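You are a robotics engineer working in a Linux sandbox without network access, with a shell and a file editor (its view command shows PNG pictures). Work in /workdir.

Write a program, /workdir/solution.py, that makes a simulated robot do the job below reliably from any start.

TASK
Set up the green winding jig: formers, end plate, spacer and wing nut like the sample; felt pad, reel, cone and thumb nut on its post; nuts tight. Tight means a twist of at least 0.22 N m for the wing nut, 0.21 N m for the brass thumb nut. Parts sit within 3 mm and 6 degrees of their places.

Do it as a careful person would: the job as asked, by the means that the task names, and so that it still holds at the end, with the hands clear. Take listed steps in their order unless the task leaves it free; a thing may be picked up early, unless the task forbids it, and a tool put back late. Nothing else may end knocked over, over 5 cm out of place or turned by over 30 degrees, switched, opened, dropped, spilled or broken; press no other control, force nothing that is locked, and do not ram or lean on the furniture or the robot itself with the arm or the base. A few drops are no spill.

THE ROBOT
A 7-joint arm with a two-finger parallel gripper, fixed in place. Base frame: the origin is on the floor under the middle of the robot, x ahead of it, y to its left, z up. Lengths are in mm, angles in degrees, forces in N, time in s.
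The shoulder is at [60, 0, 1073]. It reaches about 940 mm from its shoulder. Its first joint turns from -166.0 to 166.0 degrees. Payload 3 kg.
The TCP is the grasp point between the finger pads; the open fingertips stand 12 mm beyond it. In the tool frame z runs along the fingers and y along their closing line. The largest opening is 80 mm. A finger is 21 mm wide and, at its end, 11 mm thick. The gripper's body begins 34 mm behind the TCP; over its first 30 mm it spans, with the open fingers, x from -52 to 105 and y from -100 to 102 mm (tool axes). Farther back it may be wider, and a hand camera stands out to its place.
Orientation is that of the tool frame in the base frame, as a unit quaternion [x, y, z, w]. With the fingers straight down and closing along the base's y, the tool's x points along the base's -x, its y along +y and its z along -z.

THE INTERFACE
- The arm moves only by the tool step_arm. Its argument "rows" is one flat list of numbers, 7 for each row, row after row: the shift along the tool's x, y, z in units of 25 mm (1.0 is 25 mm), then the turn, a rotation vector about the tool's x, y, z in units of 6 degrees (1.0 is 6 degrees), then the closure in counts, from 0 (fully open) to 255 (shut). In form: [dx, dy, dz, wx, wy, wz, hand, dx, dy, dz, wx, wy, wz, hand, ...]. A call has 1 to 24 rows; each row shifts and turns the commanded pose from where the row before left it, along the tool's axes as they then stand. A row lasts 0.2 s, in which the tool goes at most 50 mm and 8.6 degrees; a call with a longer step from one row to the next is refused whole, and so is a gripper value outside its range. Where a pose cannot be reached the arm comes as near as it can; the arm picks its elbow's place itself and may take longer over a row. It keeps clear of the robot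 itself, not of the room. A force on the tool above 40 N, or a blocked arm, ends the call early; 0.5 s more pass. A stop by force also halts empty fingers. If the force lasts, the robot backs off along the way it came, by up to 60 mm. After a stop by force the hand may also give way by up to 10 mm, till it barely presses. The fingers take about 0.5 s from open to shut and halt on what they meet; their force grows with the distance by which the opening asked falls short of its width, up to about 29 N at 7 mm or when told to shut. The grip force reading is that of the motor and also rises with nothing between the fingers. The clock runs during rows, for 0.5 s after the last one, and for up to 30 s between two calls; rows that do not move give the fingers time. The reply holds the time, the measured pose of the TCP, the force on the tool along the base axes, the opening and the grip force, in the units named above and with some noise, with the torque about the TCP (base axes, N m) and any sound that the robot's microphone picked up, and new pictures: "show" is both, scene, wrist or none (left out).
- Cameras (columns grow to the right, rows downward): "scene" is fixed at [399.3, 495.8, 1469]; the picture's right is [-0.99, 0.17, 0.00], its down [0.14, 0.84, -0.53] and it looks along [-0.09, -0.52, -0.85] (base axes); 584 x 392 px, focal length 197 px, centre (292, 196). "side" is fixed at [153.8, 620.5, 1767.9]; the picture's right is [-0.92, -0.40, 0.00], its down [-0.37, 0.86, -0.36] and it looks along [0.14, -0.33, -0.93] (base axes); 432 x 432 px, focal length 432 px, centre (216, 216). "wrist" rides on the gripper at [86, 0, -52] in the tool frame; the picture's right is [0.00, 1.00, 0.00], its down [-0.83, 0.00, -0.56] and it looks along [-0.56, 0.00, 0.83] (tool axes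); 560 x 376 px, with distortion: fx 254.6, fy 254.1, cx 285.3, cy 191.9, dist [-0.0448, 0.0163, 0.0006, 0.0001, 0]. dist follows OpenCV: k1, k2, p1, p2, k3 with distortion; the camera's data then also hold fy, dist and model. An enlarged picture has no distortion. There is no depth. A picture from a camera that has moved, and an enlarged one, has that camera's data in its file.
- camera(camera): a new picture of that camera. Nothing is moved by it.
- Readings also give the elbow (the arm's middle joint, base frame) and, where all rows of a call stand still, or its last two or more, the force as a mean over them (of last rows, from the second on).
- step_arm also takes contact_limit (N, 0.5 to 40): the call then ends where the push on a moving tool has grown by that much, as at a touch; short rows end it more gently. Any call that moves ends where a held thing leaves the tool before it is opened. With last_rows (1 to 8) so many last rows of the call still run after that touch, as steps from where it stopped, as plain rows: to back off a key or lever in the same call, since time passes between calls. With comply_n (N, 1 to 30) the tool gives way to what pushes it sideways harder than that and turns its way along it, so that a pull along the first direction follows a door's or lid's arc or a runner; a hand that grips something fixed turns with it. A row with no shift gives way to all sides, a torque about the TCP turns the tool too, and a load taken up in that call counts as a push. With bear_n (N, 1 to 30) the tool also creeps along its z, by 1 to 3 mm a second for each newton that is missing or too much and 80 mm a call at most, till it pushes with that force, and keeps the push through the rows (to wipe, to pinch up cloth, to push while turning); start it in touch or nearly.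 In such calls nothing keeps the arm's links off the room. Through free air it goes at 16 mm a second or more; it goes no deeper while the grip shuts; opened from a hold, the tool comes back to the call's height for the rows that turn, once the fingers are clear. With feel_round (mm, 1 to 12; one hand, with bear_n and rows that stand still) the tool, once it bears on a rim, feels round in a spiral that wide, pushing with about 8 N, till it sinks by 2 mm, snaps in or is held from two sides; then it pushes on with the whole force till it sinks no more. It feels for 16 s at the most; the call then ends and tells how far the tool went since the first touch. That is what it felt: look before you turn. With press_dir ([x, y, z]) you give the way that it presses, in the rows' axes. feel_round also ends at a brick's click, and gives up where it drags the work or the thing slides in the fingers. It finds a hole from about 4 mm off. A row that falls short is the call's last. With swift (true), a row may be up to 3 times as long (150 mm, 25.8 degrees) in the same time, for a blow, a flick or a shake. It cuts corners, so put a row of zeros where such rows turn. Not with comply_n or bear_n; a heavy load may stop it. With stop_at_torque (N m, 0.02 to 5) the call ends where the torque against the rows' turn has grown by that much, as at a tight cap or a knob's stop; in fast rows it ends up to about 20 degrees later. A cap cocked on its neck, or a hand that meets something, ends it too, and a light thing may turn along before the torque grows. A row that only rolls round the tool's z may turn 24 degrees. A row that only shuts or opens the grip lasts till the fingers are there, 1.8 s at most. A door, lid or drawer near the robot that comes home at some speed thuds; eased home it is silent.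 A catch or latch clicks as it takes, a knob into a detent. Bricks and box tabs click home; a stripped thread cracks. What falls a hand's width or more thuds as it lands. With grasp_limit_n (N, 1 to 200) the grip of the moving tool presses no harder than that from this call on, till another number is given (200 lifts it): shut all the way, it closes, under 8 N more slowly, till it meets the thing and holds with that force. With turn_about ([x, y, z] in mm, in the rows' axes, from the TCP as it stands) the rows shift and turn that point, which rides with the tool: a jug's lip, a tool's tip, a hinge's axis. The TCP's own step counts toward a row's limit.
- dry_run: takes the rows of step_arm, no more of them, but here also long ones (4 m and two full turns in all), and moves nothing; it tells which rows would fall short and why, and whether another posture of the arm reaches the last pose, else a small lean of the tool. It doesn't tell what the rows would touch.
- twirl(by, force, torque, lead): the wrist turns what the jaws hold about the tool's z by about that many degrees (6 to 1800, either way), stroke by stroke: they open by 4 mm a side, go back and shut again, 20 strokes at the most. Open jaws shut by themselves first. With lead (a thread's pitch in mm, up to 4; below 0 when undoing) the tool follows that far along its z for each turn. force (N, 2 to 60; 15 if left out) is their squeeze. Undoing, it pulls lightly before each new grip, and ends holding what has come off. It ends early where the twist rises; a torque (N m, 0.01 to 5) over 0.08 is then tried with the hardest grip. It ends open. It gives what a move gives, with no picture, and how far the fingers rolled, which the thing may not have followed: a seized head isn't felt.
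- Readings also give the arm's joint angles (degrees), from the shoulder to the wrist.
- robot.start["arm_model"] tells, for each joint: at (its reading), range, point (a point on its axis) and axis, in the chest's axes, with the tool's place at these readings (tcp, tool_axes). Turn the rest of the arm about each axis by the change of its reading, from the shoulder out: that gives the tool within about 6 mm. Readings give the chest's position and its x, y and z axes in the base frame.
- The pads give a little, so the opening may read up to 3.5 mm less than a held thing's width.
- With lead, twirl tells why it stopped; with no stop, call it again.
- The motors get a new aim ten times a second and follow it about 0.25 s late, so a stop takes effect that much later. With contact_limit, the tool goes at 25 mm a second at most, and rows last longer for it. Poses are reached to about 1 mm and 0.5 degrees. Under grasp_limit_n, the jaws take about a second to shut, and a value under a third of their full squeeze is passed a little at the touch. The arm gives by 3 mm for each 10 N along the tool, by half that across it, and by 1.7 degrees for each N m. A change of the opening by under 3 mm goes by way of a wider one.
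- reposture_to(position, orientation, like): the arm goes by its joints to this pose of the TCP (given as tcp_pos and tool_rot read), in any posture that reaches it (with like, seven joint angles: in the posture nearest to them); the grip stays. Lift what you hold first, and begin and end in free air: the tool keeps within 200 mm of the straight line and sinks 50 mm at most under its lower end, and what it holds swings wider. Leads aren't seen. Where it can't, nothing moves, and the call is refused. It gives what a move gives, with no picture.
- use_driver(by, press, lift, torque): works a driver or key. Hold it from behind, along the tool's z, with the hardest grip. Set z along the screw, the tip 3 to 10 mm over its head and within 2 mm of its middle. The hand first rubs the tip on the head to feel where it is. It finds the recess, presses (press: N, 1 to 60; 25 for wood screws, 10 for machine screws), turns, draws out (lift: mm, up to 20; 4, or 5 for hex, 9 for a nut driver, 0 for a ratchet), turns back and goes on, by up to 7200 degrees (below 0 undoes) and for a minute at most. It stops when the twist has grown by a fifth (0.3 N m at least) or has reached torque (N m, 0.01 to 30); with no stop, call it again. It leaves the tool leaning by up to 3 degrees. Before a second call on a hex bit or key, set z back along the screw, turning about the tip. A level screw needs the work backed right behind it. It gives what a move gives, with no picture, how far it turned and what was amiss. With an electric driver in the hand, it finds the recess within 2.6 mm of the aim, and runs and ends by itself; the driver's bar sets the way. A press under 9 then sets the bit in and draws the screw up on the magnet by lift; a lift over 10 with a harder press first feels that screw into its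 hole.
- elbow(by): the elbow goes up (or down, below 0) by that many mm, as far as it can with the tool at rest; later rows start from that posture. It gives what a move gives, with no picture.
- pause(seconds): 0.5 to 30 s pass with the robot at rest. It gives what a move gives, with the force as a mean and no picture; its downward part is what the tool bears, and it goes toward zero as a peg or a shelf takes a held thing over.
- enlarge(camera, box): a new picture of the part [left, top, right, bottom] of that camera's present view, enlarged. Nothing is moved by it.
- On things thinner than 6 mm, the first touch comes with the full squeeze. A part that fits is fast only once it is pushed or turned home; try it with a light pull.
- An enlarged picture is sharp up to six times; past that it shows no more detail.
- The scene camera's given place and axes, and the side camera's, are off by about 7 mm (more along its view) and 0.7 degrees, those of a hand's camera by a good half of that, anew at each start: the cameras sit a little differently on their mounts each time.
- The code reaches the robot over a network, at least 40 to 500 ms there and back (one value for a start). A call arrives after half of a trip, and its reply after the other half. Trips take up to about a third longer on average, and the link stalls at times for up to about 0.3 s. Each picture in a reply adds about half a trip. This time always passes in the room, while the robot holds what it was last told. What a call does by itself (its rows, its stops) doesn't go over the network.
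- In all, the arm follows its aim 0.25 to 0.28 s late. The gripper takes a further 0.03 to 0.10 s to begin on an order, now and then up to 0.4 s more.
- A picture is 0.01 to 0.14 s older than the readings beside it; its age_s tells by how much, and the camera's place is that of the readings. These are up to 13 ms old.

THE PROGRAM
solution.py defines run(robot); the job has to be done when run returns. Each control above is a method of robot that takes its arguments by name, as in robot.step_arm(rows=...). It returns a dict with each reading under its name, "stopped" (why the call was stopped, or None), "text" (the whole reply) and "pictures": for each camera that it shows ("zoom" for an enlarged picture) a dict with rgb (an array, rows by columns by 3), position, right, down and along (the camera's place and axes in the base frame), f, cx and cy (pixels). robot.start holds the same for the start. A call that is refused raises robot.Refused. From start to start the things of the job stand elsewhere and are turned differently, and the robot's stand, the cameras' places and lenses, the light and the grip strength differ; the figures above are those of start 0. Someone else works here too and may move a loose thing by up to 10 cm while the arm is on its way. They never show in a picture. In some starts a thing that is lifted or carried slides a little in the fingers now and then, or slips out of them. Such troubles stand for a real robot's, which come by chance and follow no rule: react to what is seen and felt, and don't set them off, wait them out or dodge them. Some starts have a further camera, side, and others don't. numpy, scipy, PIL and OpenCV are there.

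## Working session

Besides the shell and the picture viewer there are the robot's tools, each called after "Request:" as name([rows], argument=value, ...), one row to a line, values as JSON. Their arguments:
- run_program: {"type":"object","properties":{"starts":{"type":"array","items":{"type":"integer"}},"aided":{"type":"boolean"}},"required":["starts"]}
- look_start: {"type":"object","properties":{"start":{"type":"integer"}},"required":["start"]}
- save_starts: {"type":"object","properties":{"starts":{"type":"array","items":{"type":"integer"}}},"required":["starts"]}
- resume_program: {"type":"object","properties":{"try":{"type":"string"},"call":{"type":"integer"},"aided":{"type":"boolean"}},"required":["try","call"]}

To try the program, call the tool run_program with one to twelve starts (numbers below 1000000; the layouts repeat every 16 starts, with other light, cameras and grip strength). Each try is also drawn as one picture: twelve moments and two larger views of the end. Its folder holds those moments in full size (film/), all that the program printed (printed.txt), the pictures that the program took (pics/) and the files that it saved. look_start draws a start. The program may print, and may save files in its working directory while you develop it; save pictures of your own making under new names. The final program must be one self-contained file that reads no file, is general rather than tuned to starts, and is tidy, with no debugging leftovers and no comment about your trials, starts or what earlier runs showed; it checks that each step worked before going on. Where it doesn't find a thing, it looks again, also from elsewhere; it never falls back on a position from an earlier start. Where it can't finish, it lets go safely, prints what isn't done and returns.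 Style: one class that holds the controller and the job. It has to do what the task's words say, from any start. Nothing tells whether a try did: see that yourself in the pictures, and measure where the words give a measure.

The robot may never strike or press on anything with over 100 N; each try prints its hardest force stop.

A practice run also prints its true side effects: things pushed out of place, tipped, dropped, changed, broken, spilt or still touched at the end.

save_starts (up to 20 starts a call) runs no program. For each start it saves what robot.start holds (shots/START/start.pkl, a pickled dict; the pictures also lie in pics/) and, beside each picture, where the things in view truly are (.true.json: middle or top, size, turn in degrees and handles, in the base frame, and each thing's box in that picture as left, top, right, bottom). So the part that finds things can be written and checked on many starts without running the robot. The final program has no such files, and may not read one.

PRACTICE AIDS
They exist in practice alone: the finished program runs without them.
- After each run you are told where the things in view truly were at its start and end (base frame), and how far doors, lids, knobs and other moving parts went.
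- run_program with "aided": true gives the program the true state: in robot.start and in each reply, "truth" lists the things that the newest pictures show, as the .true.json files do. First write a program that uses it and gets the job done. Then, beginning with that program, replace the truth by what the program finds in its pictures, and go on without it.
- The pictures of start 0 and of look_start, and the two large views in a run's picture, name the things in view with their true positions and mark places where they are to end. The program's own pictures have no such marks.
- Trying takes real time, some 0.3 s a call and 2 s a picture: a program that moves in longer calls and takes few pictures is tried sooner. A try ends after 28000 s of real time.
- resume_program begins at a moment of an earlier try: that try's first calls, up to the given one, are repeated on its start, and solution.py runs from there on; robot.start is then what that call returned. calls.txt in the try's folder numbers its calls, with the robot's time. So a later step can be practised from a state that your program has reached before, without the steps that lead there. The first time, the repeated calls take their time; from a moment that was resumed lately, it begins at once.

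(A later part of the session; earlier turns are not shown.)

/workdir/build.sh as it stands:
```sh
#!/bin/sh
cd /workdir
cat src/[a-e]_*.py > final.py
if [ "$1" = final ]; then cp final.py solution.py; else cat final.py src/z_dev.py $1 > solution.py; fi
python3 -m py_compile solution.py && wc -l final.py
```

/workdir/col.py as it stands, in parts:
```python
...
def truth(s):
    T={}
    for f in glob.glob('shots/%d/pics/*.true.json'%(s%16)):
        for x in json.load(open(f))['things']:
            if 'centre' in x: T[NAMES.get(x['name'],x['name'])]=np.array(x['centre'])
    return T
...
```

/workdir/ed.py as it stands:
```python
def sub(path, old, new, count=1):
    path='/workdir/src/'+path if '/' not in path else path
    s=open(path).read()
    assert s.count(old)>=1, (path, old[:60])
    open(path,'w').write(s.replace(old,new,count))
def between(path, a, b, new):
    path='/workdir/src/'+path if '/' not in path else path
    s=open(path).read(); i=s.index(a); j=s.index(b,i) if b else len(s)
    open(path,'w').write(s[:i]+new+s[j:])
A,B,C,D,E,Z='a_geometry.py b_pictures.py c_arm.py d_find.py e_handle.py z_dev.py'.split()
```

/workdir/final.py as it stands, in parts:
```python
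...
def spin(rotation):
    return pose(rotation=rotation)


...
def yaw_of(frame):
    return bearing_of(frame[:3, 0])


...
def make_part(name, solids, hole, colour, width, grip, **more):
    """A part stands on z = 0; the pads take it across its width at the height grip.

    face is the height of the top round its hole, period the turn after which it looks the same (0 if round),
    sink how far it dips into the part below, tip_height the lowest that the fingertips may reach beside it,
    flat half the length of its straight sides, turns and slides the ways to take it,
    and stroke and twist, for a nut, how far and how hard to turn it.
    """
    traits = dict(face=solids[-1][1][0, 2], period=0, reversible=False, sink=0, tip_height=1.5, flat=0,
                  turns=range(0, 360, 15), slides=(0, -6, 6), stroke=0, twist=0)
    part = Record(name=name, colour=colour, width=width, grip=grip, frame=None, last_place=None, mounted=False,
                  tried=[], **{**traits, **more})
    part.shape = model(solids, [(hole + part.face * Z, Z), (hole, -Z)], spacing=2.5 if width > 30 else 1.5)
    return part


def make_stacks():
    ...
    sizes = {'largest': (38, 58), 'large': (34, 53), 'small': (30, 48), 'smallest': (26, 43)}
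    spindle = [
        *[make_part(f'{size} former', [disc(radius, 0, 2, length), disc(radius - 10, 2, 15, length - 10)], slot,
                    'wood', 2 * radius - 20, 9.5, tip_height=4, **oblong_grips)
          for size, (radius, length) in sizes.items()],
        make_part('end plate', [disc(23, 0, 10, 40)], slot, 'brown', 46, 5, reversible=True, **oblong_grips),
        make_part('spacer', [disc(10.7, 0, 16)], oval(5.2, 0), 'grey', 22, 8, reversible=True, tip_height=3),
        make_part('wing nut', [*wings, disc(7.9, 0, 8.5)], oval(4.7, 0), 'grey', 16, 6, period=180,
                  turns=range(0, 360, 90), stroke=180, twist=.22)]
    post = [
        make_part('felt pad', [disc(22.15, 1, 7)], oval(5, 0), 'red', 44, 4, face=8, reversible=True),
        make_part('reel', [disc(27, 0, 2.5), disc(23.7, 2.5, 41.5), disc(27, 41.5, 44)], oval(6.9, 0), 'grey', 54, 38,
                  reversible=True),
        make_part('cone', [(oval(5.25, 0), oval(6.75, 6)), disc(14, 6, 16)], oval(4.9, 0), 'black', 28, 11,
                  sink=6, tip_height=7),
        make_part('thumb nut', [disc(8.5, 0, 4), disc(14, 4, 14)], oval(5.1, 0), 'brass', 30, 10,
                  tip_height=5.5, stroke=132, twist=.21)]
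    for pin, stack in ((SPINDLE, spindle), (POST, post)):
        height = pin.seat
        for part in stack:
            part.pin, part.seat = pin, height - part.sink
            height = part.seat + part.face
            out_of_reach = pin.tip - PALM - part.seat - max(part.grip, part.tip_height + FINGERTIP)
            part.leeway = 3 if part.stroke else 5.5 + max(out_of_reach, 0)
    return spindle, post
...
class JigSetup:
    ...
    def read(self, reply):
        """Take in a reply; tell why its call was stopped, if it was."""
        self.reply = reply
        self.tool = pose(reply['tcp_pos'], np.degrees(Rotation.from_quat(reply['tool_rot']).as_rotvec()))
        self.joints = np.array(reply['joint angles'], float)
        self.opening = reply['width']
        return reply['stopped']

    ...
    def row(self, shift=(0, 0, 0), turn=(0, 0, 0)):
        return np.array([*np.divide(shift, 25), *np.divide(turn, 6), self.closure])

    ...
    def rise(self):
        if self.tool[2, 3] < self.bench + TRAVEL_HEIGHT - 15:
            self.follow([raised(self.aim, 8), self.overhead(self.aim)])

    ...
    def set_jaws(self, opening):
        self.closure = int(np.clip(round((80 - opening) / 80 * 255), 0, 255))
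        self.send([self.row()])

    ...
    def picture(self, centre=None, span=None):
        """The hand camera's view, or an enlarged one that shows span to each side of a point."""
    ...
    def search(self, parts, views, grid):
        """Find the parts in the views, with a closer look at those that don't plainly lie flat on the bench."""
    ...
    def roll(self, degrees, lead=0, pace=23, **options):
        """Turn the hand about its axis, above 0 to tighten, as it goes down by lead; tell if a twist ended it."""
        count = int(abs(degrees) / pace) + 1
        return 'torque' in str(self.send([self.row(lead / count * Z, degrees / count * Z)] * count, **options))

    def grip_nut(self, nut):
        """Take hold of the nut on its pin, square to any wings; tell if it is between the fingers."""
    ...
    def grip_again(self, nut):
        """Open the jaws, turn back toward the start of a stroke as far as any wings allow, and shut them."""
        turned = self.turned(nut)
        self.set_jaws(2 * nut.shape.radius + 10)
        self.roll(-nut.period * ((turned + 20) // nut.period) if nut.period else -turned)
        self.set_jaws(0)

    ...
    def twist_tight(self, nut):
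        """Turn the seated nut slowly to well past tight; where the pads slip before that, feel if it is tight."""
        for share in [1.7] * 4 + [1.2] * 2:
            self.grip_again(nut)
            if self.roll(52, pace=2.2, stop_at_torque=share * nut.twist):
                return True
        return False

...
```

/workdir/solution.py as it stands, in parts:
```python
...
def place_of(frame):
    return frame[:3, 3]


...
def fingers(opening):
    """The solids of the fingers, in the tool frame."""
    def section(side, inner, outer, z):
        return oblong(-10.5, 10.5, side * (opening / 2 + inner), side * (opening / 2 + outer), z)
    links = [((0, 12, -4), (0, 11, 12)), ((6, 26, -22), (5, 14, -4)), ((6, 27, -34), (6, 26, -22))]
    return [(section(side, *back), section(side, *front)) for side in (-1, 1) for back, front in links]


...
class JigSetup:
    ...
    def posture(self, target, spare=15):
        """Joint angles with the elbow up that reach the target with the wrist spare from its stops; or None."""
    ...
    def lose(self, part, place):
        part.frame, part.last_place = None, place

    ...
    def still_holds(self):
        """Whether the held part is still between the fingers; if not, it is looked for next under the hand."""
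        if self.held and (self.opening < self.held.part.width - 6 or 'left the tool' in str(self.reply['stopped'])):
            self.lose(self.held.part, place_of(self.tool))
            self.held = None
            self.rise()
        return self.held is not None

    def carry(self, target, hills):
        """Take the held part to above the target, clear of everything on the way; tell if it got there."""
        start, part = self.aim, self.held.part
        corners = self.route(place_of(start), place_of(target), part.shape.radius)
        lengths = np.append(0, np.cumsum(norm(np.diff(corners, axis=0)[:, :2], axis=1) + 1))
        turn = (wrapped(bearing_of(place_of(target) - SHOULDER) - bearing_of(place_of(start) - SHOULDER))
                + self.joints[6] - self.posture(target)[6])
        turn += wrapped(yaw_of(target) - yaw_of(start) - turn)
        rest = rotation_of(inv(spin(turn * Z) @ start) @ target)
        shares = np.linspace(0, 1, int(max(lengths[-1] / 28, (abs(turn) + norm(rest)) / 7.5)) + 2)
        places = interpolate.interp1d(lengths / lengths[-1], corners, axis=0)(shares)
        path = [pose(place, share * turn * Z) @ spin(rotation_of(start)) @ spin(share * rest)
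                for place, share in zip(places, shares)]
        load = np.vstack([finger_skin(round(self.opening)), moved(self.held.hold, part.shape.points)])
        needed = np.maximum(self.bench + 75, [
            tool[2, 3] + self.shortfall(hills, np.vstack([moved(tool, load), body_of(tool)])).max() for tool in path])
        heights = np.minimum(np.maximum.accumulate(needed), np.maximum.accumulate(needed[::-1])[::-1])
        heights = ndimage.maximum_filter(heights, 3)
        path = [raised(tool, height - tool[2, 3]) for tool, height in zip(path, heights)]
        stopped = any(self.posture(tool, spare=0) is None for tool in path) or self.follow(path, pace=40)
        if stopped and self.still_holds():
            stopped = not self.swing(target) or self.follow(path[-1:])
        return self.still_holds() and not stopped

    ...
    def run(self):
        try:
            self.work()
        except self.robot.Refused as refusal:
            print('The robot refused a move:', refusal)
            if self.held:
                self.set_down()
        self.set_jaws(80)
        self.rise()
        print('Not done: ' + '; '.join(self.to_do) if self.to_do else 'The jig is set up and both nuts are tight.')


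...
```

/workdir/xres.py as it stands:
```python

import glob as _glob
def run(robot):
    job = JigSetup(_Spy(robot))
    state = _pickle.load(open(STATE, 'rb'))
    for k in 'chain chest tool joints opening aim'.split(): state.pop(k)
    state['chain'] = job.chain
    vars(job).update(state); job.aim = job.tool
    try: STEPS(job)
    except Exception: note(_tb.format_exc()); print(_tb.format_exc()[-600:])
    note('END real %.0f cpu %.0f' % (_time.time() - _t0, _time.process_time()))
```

Request:
resume_program(try="048_start156", call=422, aided=true)

```text
start 156: the program ran to its end; ended at 845 s after 152 calls; force stops 0; side effects: none; picture: runs/050_start156/film.png
truly, at the start (base frame, mm): largest former middle [427.0, 576.0, 767.0], turned -4.0 degrees; large former middle [316.0, 739.0, 767.0], turned -48.0 degrees; small former middle [532.0, 659.0, 767.0], turned -3.0 degrees; smallest former middle [306.0, 577.0, 767.0], turned -6.0 degrees; end plate middle [199.0, 743.0, 765.0], turned 175.0 degrees; aluminium spacer middle [185.0, 662.0, 768.0], turned -155.0 degrees; red felt pad middle [445.0, 691.0, 764.0], turned 119.0 degrees; copper reel middle [602.0, 535.0, 782.0], turned 12.0 degrees; black cone middle [140.0, 515.0, 768.0], turned 124.0 degrees; wing nut middle [523.0, 532.0, 768.0], turned 132.0 degrees; brass thumb nut middle [80.0, 692.0, 767.0], turned 51.0 degrees
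truly, at the end (base frame, mm): largest former middle [-12.0, 590.0, 819.0], turned 0.0 degrees; large former middle [-12.0, 590.0, 834.0], turned 0.0 degrees; small former middle [-12.0, 590.0, 849.0], turned 0.0 degrees; smallest former middle [-12.0, 590.0, 864.0], turned 0.0 degrees; end plate middle [-12.0, 590.0, 877.0], turned 180.0 degrees; aluminium spacer middle [-12.0, 590.0, 889.0], turned -141.0 degrees; copper reel middle [108.0, 589.0, 810.0], turned 62.0 degrees; black cone middle [108.0, 590.0, 834.0], turned 162.0 degrees; wing nut middle [-12.0, 590.0, 906.0], turned -33.0 degrees; brass thumb nut middle [108.0, 590.0, 849.0], turned 15.0 degrees; cone holder middle [-120.0, 590.0, 768.0], turned 90.0 degrees; sample former set middle [-215.0, 640.0, 823.0], turned 0.0 degrees; parts tray middle [-50.0, 850.0, 772.0], turned -180.0 degrees; plastic tub middle [160.0, 900.0, 803.0], turned 180.0 degrees
thumb nut [{'name': 'brass thumb nut', 'centre': [108.0, 590.0, 849.0], 'size': [30.0, 30.0, 14.0], 'yaw': 25.0, 'tilt': 0, 'foot_top_z': [842.0, 856.0]}]
True 42.9 41:-0.03(25)
back 46:-0.25(30) 51:-0.08(35) 56:-0.12(40) 61:-0.04(45) 66:-0.05(50) 70:-0.30(54) 73:-2.30(57) 76:-2.89(61) 87:0.00(71) 92:-0.03(76) 97:-0.03(81) 102:-0.03(86)
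fwd 99:0.01(83) 96:0.04(80) 93:-0.01(77) 90:0.00(74) 87:0.03(71) 84:0.03(69) 81:0.05(66) 79:0.43(63) 77:0.64(61) 72:0.03(57) 69:0.02(54) 66:0.03(51) 63:0.02(48) 60:0.05(45) 57:0.07(42) 54:0.10(39) 51:0.10(36) 48:0.10(33) 45:0.24(31) 42:0.20(28) 39:0.30(25) 36:0.21(23) 33:0.43(21) 30:0.32(19) 28:0.45(17) 24:0.46(16) 21:0.41(15) 18:0.31(15) 15:0.29(15) 12:0.21(15)
wing nut [{'name': 'wing nut', 'centre': [-12.0, 590.0, 906.0], 'size': [37.0, 17.0, 17.0], 'yaw': -18.0, 'tilt': 0, 'foot_top_z': [897.0, 915.0]}]
True 43.1 6:-0.12(-18)
fwd 4:0.18(-18) 2:0.29(-18) -0:0.34(-19) -3:0.27(-19) -6:0.23(-19) -8:0.32(-19) -11:0.24(-19) -13:0.22(-19) -16:0.16(-19) -19:0.09(-19) -21:0.12(-19) -24:0.06(-19) -26:0.09(-19) -29:0.03(-19) -31:0.02(-19) -34:0.01(-19) -36:-0.03(-19) -39:0.05(-19) -41:0.06(-19) -43:0.29(-19) -46:0.36(-20) -48:0.35(-21)
back 11:-0.25(-15) 15:-0.32(-11) 21:-0.25(-5) 26:-0.24(-1) 30:-0.22(4) 36:-0.15(9) 41:-0.28(14) 46:-0.26(20) 51:-0.13(25) 56:-0.10(30) 61:-0.14(35) 66:-0.08(40) 71:-0.20(45) 76:-0.18(50) 81:-0.08(55) 86:-0.09(60) 91:-0.07(65) 96:-0.11(70) 101:-0.07(75) 106:-0.08(80) 111:-0.03(85) 116:-0.03(90) 121:-0.01(96) 126:0.00(100)
fwd 69:0.12(47) 66:0.21(44) 63:0.16(42) 59:0.25(39) 57:0.18(36) 53:0.20(33) 51:0.23(31) 48:0.24(28) 45:0.22(25) 42:0.14(23) 39:0.32(20) 36:0.28(17) 33:0.28(15) 30:0.32(12) 27:0.30(9) 24:0.33(8) 21:0.24(8) 18:0.20(7) 15:0.22(7) 12:0.25(7) 9:0.13(7) 5:0.10(7) 3:0.06(7) -1:0.11(7) -4:-0.05(7) -7:-0.03(7) -10:-0.11(7) -13:0.03(7) -15:0.14(7) -18:0.20(7) -21:0.31(5) -24:0.35(2) -27:0.35(-1) -30:0.29(-4) -33:0.41(-7) -36:0.32(-10) -39:0.35(-13) -42:0.47(-16) -45:0.33(-18) -48:0.44(-21) -51:0.50(-24) -54:0.50(-27) -57:0.56(-30) -60:0.55(-33)
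```

```bash
cd /workdir && tail -1 runs/041_start121/calls.txt; ls runs/041_start121/state_thumb*; cat > xtw.py <<'EOF'

STATE = '/workdir/runs/047_start131/state_thumb_nut_483.pkl'
def STEPS(job):
    def step(nut, deg, pic=True):
        r = job.robot.step_arm(rows=job.row(turn=deg * Z).tolist(), show='wrist' if pic else 'none'); job.read(r)
        job.aim = job.aim @ spin(deg * Z)
        t = [t for n, t in job.robot.truth.items() if nut.name in n]
        return '%.0f:%.2f(%.0f)' % (yaw_of(job.tool), r['torque'][2], t[0]['yaw'])
    nut = job.parts[-1]
    nut.mounted = True
    job.picture()
    print(nut.name, [t['yaw'] for n, t in job.robot.truth.items() if nut.name in n])
    print(job.grip_nut(nut), job.reply['finger_force'], step(nut, 0))
    job.set_jaws(42); job.roll(70); job.set_jaws(0)
    print('back', ' '.join(step(nut, -3) for i in range(20)))
    print('fwd', ' '.join(step(nut, 2) for i in range(58)))
    job.aim = job.tool
    job.set_jaws(2 * nut.shape.radius + 10); job.rise()
EOF
./build.sh "xres.py xtw.py"
```

```text
514 914.3 s step_arm
runs/041_start121/state_thumb_nut_370.pkl
runs/041_start121/state_thumb_nut_476.pkl
runs/041_start121/state_thumb_nut_512.pkl
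1450 final.py
```

Request:
resume_program(try="047_start131", call=485, aided=true)

```text
start 131: the program ran to its end; ended at 887 s after 90 calls; force stops 0; side effects: none; picture: runs/051_start131/film.png
truly, at the start (base frame, mm): largest former middle [727.0, 157.0, 767.0], turned -50.0 degrees; large former middle [581.0, 302.0, 767.0], turned -44.0 degrees; small former middle [806.0, 57.0, 767.0], turned 125.0 degrees; smallest former middle [687.0, 251.0, 767.0], turned -31.0 degrees; end plate middle [646.0, 437.0, 765.0], turned 63.0 degrees; aluminium spacer middle [742.0, 352.0, 768.0], turned -94.0 degrees; red felt pad middle [797.0, 231.0, 764.0], turned -55.0 degrees; copper reel middle [871.0, 158.0, 782.0], turned -55.0 degrees; black cone middle [315.0, 477.0, 768.0], turned -154.0 degrees; wing nut middle [541.0, 499.0, 768.0], turned 135.0 degrees; brass thumb nut middle [560.0, 390.0, 767.0], turned -43.0 degrees
truly, at the end (base frame, mm): largest former middle [409.0, 496.0, 819.0], turned -45.0 degrees; large former middle [409.0, 496.0, 834.0], turned -45.0 degrees; small former middle [409.0, 497.0, 849.0], turned 135.0 degrees; smallest former middle [409.0, 497.0, 864.0], turned -45.0 degrees; end plate middle [409.0, 496.0, 876.0], turned 135.0 degrees; aluminium spacer middle [409.0, 496.0, 889.0], turned -70.0 degrees; red felt pad middle [493.0, 412.0, 784.0], turned 57.0 degrees; copper reel middle [494.0, 411.0, 810.0], turned 127.0 degrees; black cone middle [494.0, 411.0, 834.0], turned 33.0 degrees; wing nut middle [409.0, 496.0, 906.0], turned -104.0 degrees; brass thumb nut middle [494.0, 412.0, 849.0], turned -70.0 degrees; cone holder middle [332.0, 573.0, 768.0], turned 45.0 degrees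; plastic tub middle [750.0, 594.0, 803.0], turned 135.0 degrees; parts tray middle [566.0, 707.0, 772.0], turned 135.0 degrees; sample former set middle [301.0, 675.0, 823.0], turned -45.0 degrees
thumb nut [-70.0]
True 20.9 -0:0.07(-70)
back -68:-0.17(-70) -65:-0.05(-70) -62:-0.04(-70) -59:0.04(-70) -56:-0.11(-69) -53:-0.21(-69) -50:-0.32(-67) -47:-0.24(-64) -44:-0.21(-61) -41:-0.09(-58) -38:-0.06(-55) -35:-0.04(-52) -32:-0.10(-49) -29:-0.05(-46) -26:-0.02(-43) -23:-0.06(-40) -20:-0.03(-37) -16:-0.02(-34) -13:-0.01(-31) -11:-0.03(-28)
fwd -12:0.02(-30) -14:0.00(-32) -16:0.02(-34) -18:0.07(-35) -20:0.04(-37) -22:0.03(-39) -24:0.06(-41) -27:0.04(-43) -28:0.05(-45) -30:0.02(-47) -33:0.07(-49) -35:0.09(-51) -36:0.09(-53) -38:0.09(-55) -40:0.12(-56) -42:0.20(-58) -44:0.17(-59) -46:0.17(-61) -48:0.20(-62) -50:0.24(-64) -52:0.23(-65) -54:0.31(-67) -56:0.32(-67) -58:0.25(-68) -60:0.22(-68) -62:0.21(-68) -64:0.15(-68) -66:0.17(-68) -68:0.13(-68) -70:0.10(-68) -72:0.08(-68) -74:0.04(-68) -76:0.06(-68) -78:-0.03(-68) -80:-0.05(-68) -82:0.15(-68) -84:0.27(-68) -86:0.23(-69) -88:0.23(-69) -90:0.22(-69) -92:0.21(-69) -94:0.18(-69) -96:0.17(-69) -98:0.15(-69) -100:0.10(-69) -102:0.12(-69) -104:0.03(-69) -106:0.06(-69) -108:0.11(-69) -111:0.02(-69) -112:0.08(-69) -114:0.18(-69) -116:0.19(-70) -118:0.31(-70) -120:0.28(-70) -122:0.21(-70) -124:0.16(-70) -126:0.15(-70)
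```

```bash
cd /workdir && for d in runs/048_start*; do echo -n "${d##*_} "; awk '/> twist_tight wing/,/< twist_tight/' $d/log.txt | grep '^ *#' | python3 -c "
import sys,re
print(' '.join(('%s' if 'stop_at' not in l else '[%s]')%(re.search(r'Tz (\S+)',l)[1]+'/'+re.search(r' w (\S+)',l)[1]) for l in sys.stdin if float(re.search(r' w (\S+)',l)[1])<30))"; done; grep -il crack runs/04*/log.txt runs/03*/log.txt | head
```

```text
start138 -0.02/14.2 [0.23/14.2]
start139 0.02/14.4 [0.31/14.9] 0.22/15.0 [0.1/14.9]
start141 -0.03/14.9 [0.24/14.3] -0.01/14.5 [-0.04/14.5]
start142 0.03/14.3 [0.23/14.7] 0.1/14.2 [0.14/14.3]
start143 0.01/14.9 [0.21/14.4] 0.03/14.2 [0.02/14.2]
start144 0.04/14.3 [0.03/14.3]
start145 0.01/14.3 [0.08/15.2] -0.06/15.2 [0.0/14.6]
start146 0.09/14.5 [0.09/14.8] 0.06/14.8 [0.23/14.5] 0.15/14.8 [0.01/14.7]
start148 0.0/14.9 [0.17/14.3] -0.03/14.5 [0.02/14.6]
start151 -0.02/14.3 [0.37/14.4] 0.03/14.6 [-0.04/14.5]
start153 0.04/15.0 [0.19/14.4] -0.01/14.3 [-0.05/14.3]
start156 0.03/14.0 [0.02/14.0]
```

```bash
cd /workdir && cat > tmp/e62.py <<'EOF'
from ed import *
sub(A, '''    and stroke and twist, for a nut, how far and how hard to turn it.
''', '''    and, for a nut, stroke how far to turn it at a time, tight the least twist and firm the one to aim for.
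''')
sub(A, "stroke=0, twist=0)", "stroke=0)")
sub(A, "stroke=180, twist=.22)", "stroke=180, tight=.22, firm=.38)")
sub(A, "stroke=132, twist=.21)", "stroke=132, tight=.21, firm=.44)")
sub(E, '''        for share in [1.7] * 4 + [1.2] * 2:
            self.grip_again(nut)
            if self.roll(52, pace=2.2, stop_at_torque=share * nut.twist):''', '''        for twist in [nut.firm] * 4 + [1.2 * nut.tight] * 2:
            self.grip_again(nut)
            if self.roll(52, pace=2.2, stop_at_torque=twist):''')
EOF
PYTHONPATH=. python3 tmp/e62.py; ./build.sh; grep -n 'twist' final.py; awk 'length>120' final.py; grep -B3 -A3 REFUSED runs/048_start156/log.txt | cut -c1-330 | head -30
```

```text
1450 final.py
4:Lengths are in mm, angles in degrees, forces in N and twists in N m; poses are 4 x 4 matrices.
208:    and, for a nut, stroke how far to turn it at a time, tight the least twist and firm the one to aim for.
1333:        """Turn the hand about its axis, above 0 to tighten, as it goes down by lead; tell if a twist ended it."""
1384:    def twist_tight(self, nut):
1386:        for twist in [nut.firm] * 4 + [1.2 * nut.tight] * 2:
1388:            if self.roll(52, pace=2.2, stop_at_torque=twist):
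1393:        """Screw the nut home and twist it; tell if it was felt to be tight and is seen on its seat."""
1397:            tight = self.grip_nut(nut) and self.turn_on(nut, 5) and self.twist_tight(nut)
         > view_from_above [[-243.7, 461.9, 765.7] [-243.4, 641.9, 765.7] [-243.0, 821.9, 765.7] [-67.0, 821.6, 765.7] [-67.4, 641.6, 765.7] [-67.7, 461.6, 765.7] [108.3, 461.3, 765.7] ..18] 
           #16 step 1  t27 <183.8 623.5 1005.2 y-167.9 t44.9> F [-0.2, 0.5, 0.0] Tz 0.02 w 80.1 0.1 q [66, 35, 2, 81, 35, 93, 48]  
             err [-0.1, 0.0, 0.2] [-0.0, -0.1, -0.1]
           # reposture_to REFUSED it found no way there; nothing moved
           #18 repo 0  t30 <-300.7 615.0 1011.9 y25.3 t19.8> F [-0.7, 0.7, 0.9] Tz -0.01 w 80.1 0.0 q [122, 35, 4, 77, -23, 73, -72]  
             err [-0.3, 0.0, 0.2] [-0.0, 0.2, 0.0]
           #20 repo 0  t32 <-265.2 700.5 1011.5 y20.5 t19.9> F [0.0, -0.5, -0.7] Tz 0.0 w 80.1 0.1 q [119, 52, 2, 48, -22, 84, -77]  
--
             err [1.0, -0.0, -0.6] [-0.0, -0.1, 0.1]
           #24 repo 0  t37 <-129.0 629.4 1011.9 y10.9 t20.0> F [0.4, -0.3, -0.4] Tz 0.02 w 80.1 0.1 q [109, 24, 4, 94, -23, 67, -69]  
             err [0.2, 0.1, 0.2] [0.0, -0.0, -0.3]
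           # reposture_to REFUSED it found no way there; nothing moved
           #27 repo 0  t40 <45.7 467.5 1012.5 y-5.7 t20.0> F [0.5, -0.1, -0.1] Tz 0.02 w 80.1 0.0 q [98, -7, 0, 136, -23, 58, -63]  
             err [0.1, -0.3, 0.8] [0.2, -0.1, 0.3]
           #29 repo 0  t42 <45.6 646.1 1012.3 y-4.3 t20.1> F [-0.4, -0.2, -0.6] Tz 0.03 w 80.1 0.1 q [95, 22, 2, 97, -22, 66, -69]  
```

View /workdir/runs/048_start156/film.png

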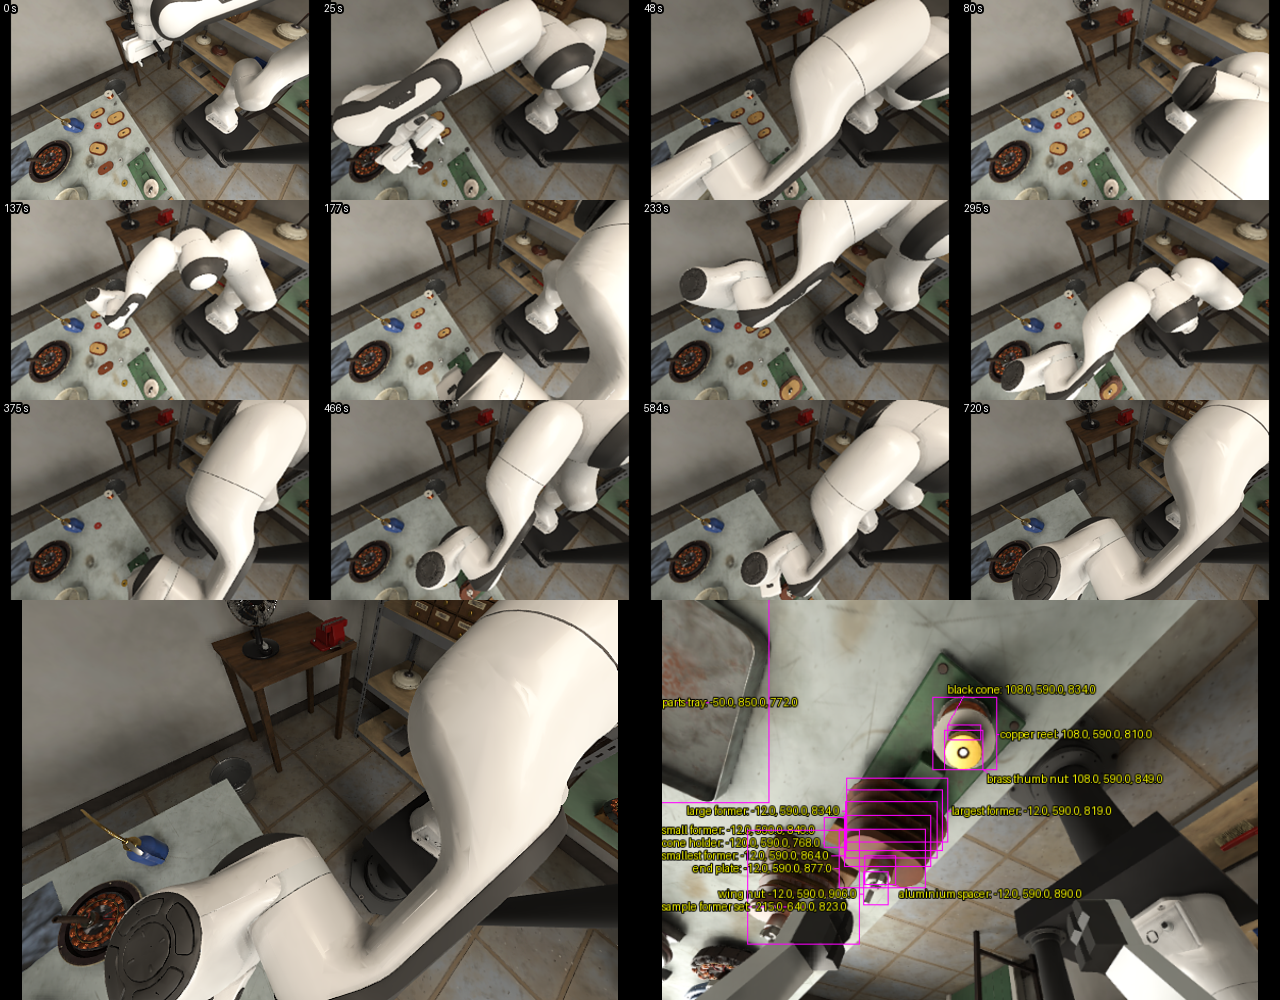

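```bash
cd /workdir && grep -c REFUSED runs/04[0-8]*/log.txt runs/038*/log.txt | grep -v ':0'; grep -h -A2 'REFUSED' runs/040*/log.txt runs/041*/log.txt runs/038*/log.txt | cut -c1-200 | head -30
```

```text
runs/041_start124/log.txt:2
runs/042_start124/log.txt:2
runs/043_start124/log.txt:2
runs/044_start124/log.txt:2
runs/045_start124/log.txt:2
runs/046_start124/log.txt:6
runs/046_start140/log.txt:3
runs/048_start156/log.txt:2
           # reposture_to REFUSED it found no way there; nothing moved
           #16 repo 0  t27 <-299.9 607.6 1011.6 y25.8 t19.9> F [-0.5, 0.9, -0.3] Tz 0.0 w 79.8 0.0 q [124, 34, 2, 80, -22, 72, -72]  
             err [0.0, 0.0, -0.1] [-0.0, 0.1, 0.3]
--
           # reposture_to REFUSED it found no way there; nothing moved
           #25 repo 0  t37 <45.9 459.9 1011.7 y-6.3 t19.8> F [0.5, 0.2, 0.4] Tz 0.04 w 79.8 0.0 q [100, -8, -2, 137, -23, 58, -62]  
             err [0.5, 0.2, -0.0] [0.2, 0.2, -0.2]
```

```bash
cd /workdir && cat > tmp/e63.py <<'EOF'
from ed import *
sub(E, '''        start, part = self.aim, self.held.part
        corners =''', '''        start, part, joints = self.aim, self.held.part, self.posture(target, spare=0)
        if joints is None:
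            return False
        corners =''')
sub(E, "+ self.joints[6] - self.posture(target)[6])", "+ self.joints[6] - joints[6])")
sub(E, '''            self.lose(self.held.part, place_of(self.tool))
''', '''            print(f'The {self.held.part.name} slipped out of the fingers.')
            self.lose(self.held.part, place_of(self.tool))
''')
sub(E, '''        except self.robot.Refused as refusal:
            print('The robot refused a move:', refusal)
''', '''        except Exception as trouble:
            print(f'The work was broken off: {trouble!r}')
''')
EOF
PYTHONPATH=. python3 tmp/e63.py; ./build.sh final; awk 'length>120' solution.py; python3 -m pyflakes solution.py 2>&1 | head; python3 - <<'EOF'
import re,ast
s=open('/workdir/solution.py').read(); t=ast.parse(s)
names=[n.name for n in ast.walk(t) if isinstance(n,ast.FunctionDef)]+[x.id for n in t.body if isinstance(n,ast.Assign) for g in n.targets for x in ast.walk(g) if isinstance(x,ast.Name)]+[a.asname or a.name for n in t.body if isinstance(n,(ast.Import,ast.ImportFrom)) for a in n.names]
print([n for n in names if len(re.findall(r'\b'+n+r'\b',s))<2])
print(re.findall(r'open\(|pickle|truth|start \d',s))
EOF
tail -22 solution.py
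```

```text
1453 final.py
python3.13: No module named pyflakes
['__init__']
[]
            self.clear_the_way()
            for stack in self.stacks:
                for part in takewhile(self.install, stack):
                    self.to_do.remove(f'mounting the {part.name}')
            for *_, nut in self.stacks:
                if nut.mounted and self.tighten(nut):
                    self.to_do.remove(f'tightening the {nut.name}')

    def run(self):
        try:
            self.work()
        except Exception as trouble:
            print(f'The work was broken off: {trouble!r}')
            if self.held:
                self.set_down()
        self.set_jaws(80)
        self.rise()
        print('Not done: ' + '; '.join(self.to_do) if self.to_do else 'The jig is set up and both nuts are tight.')


def run(robot):
    JigSetup(robot).run()
```

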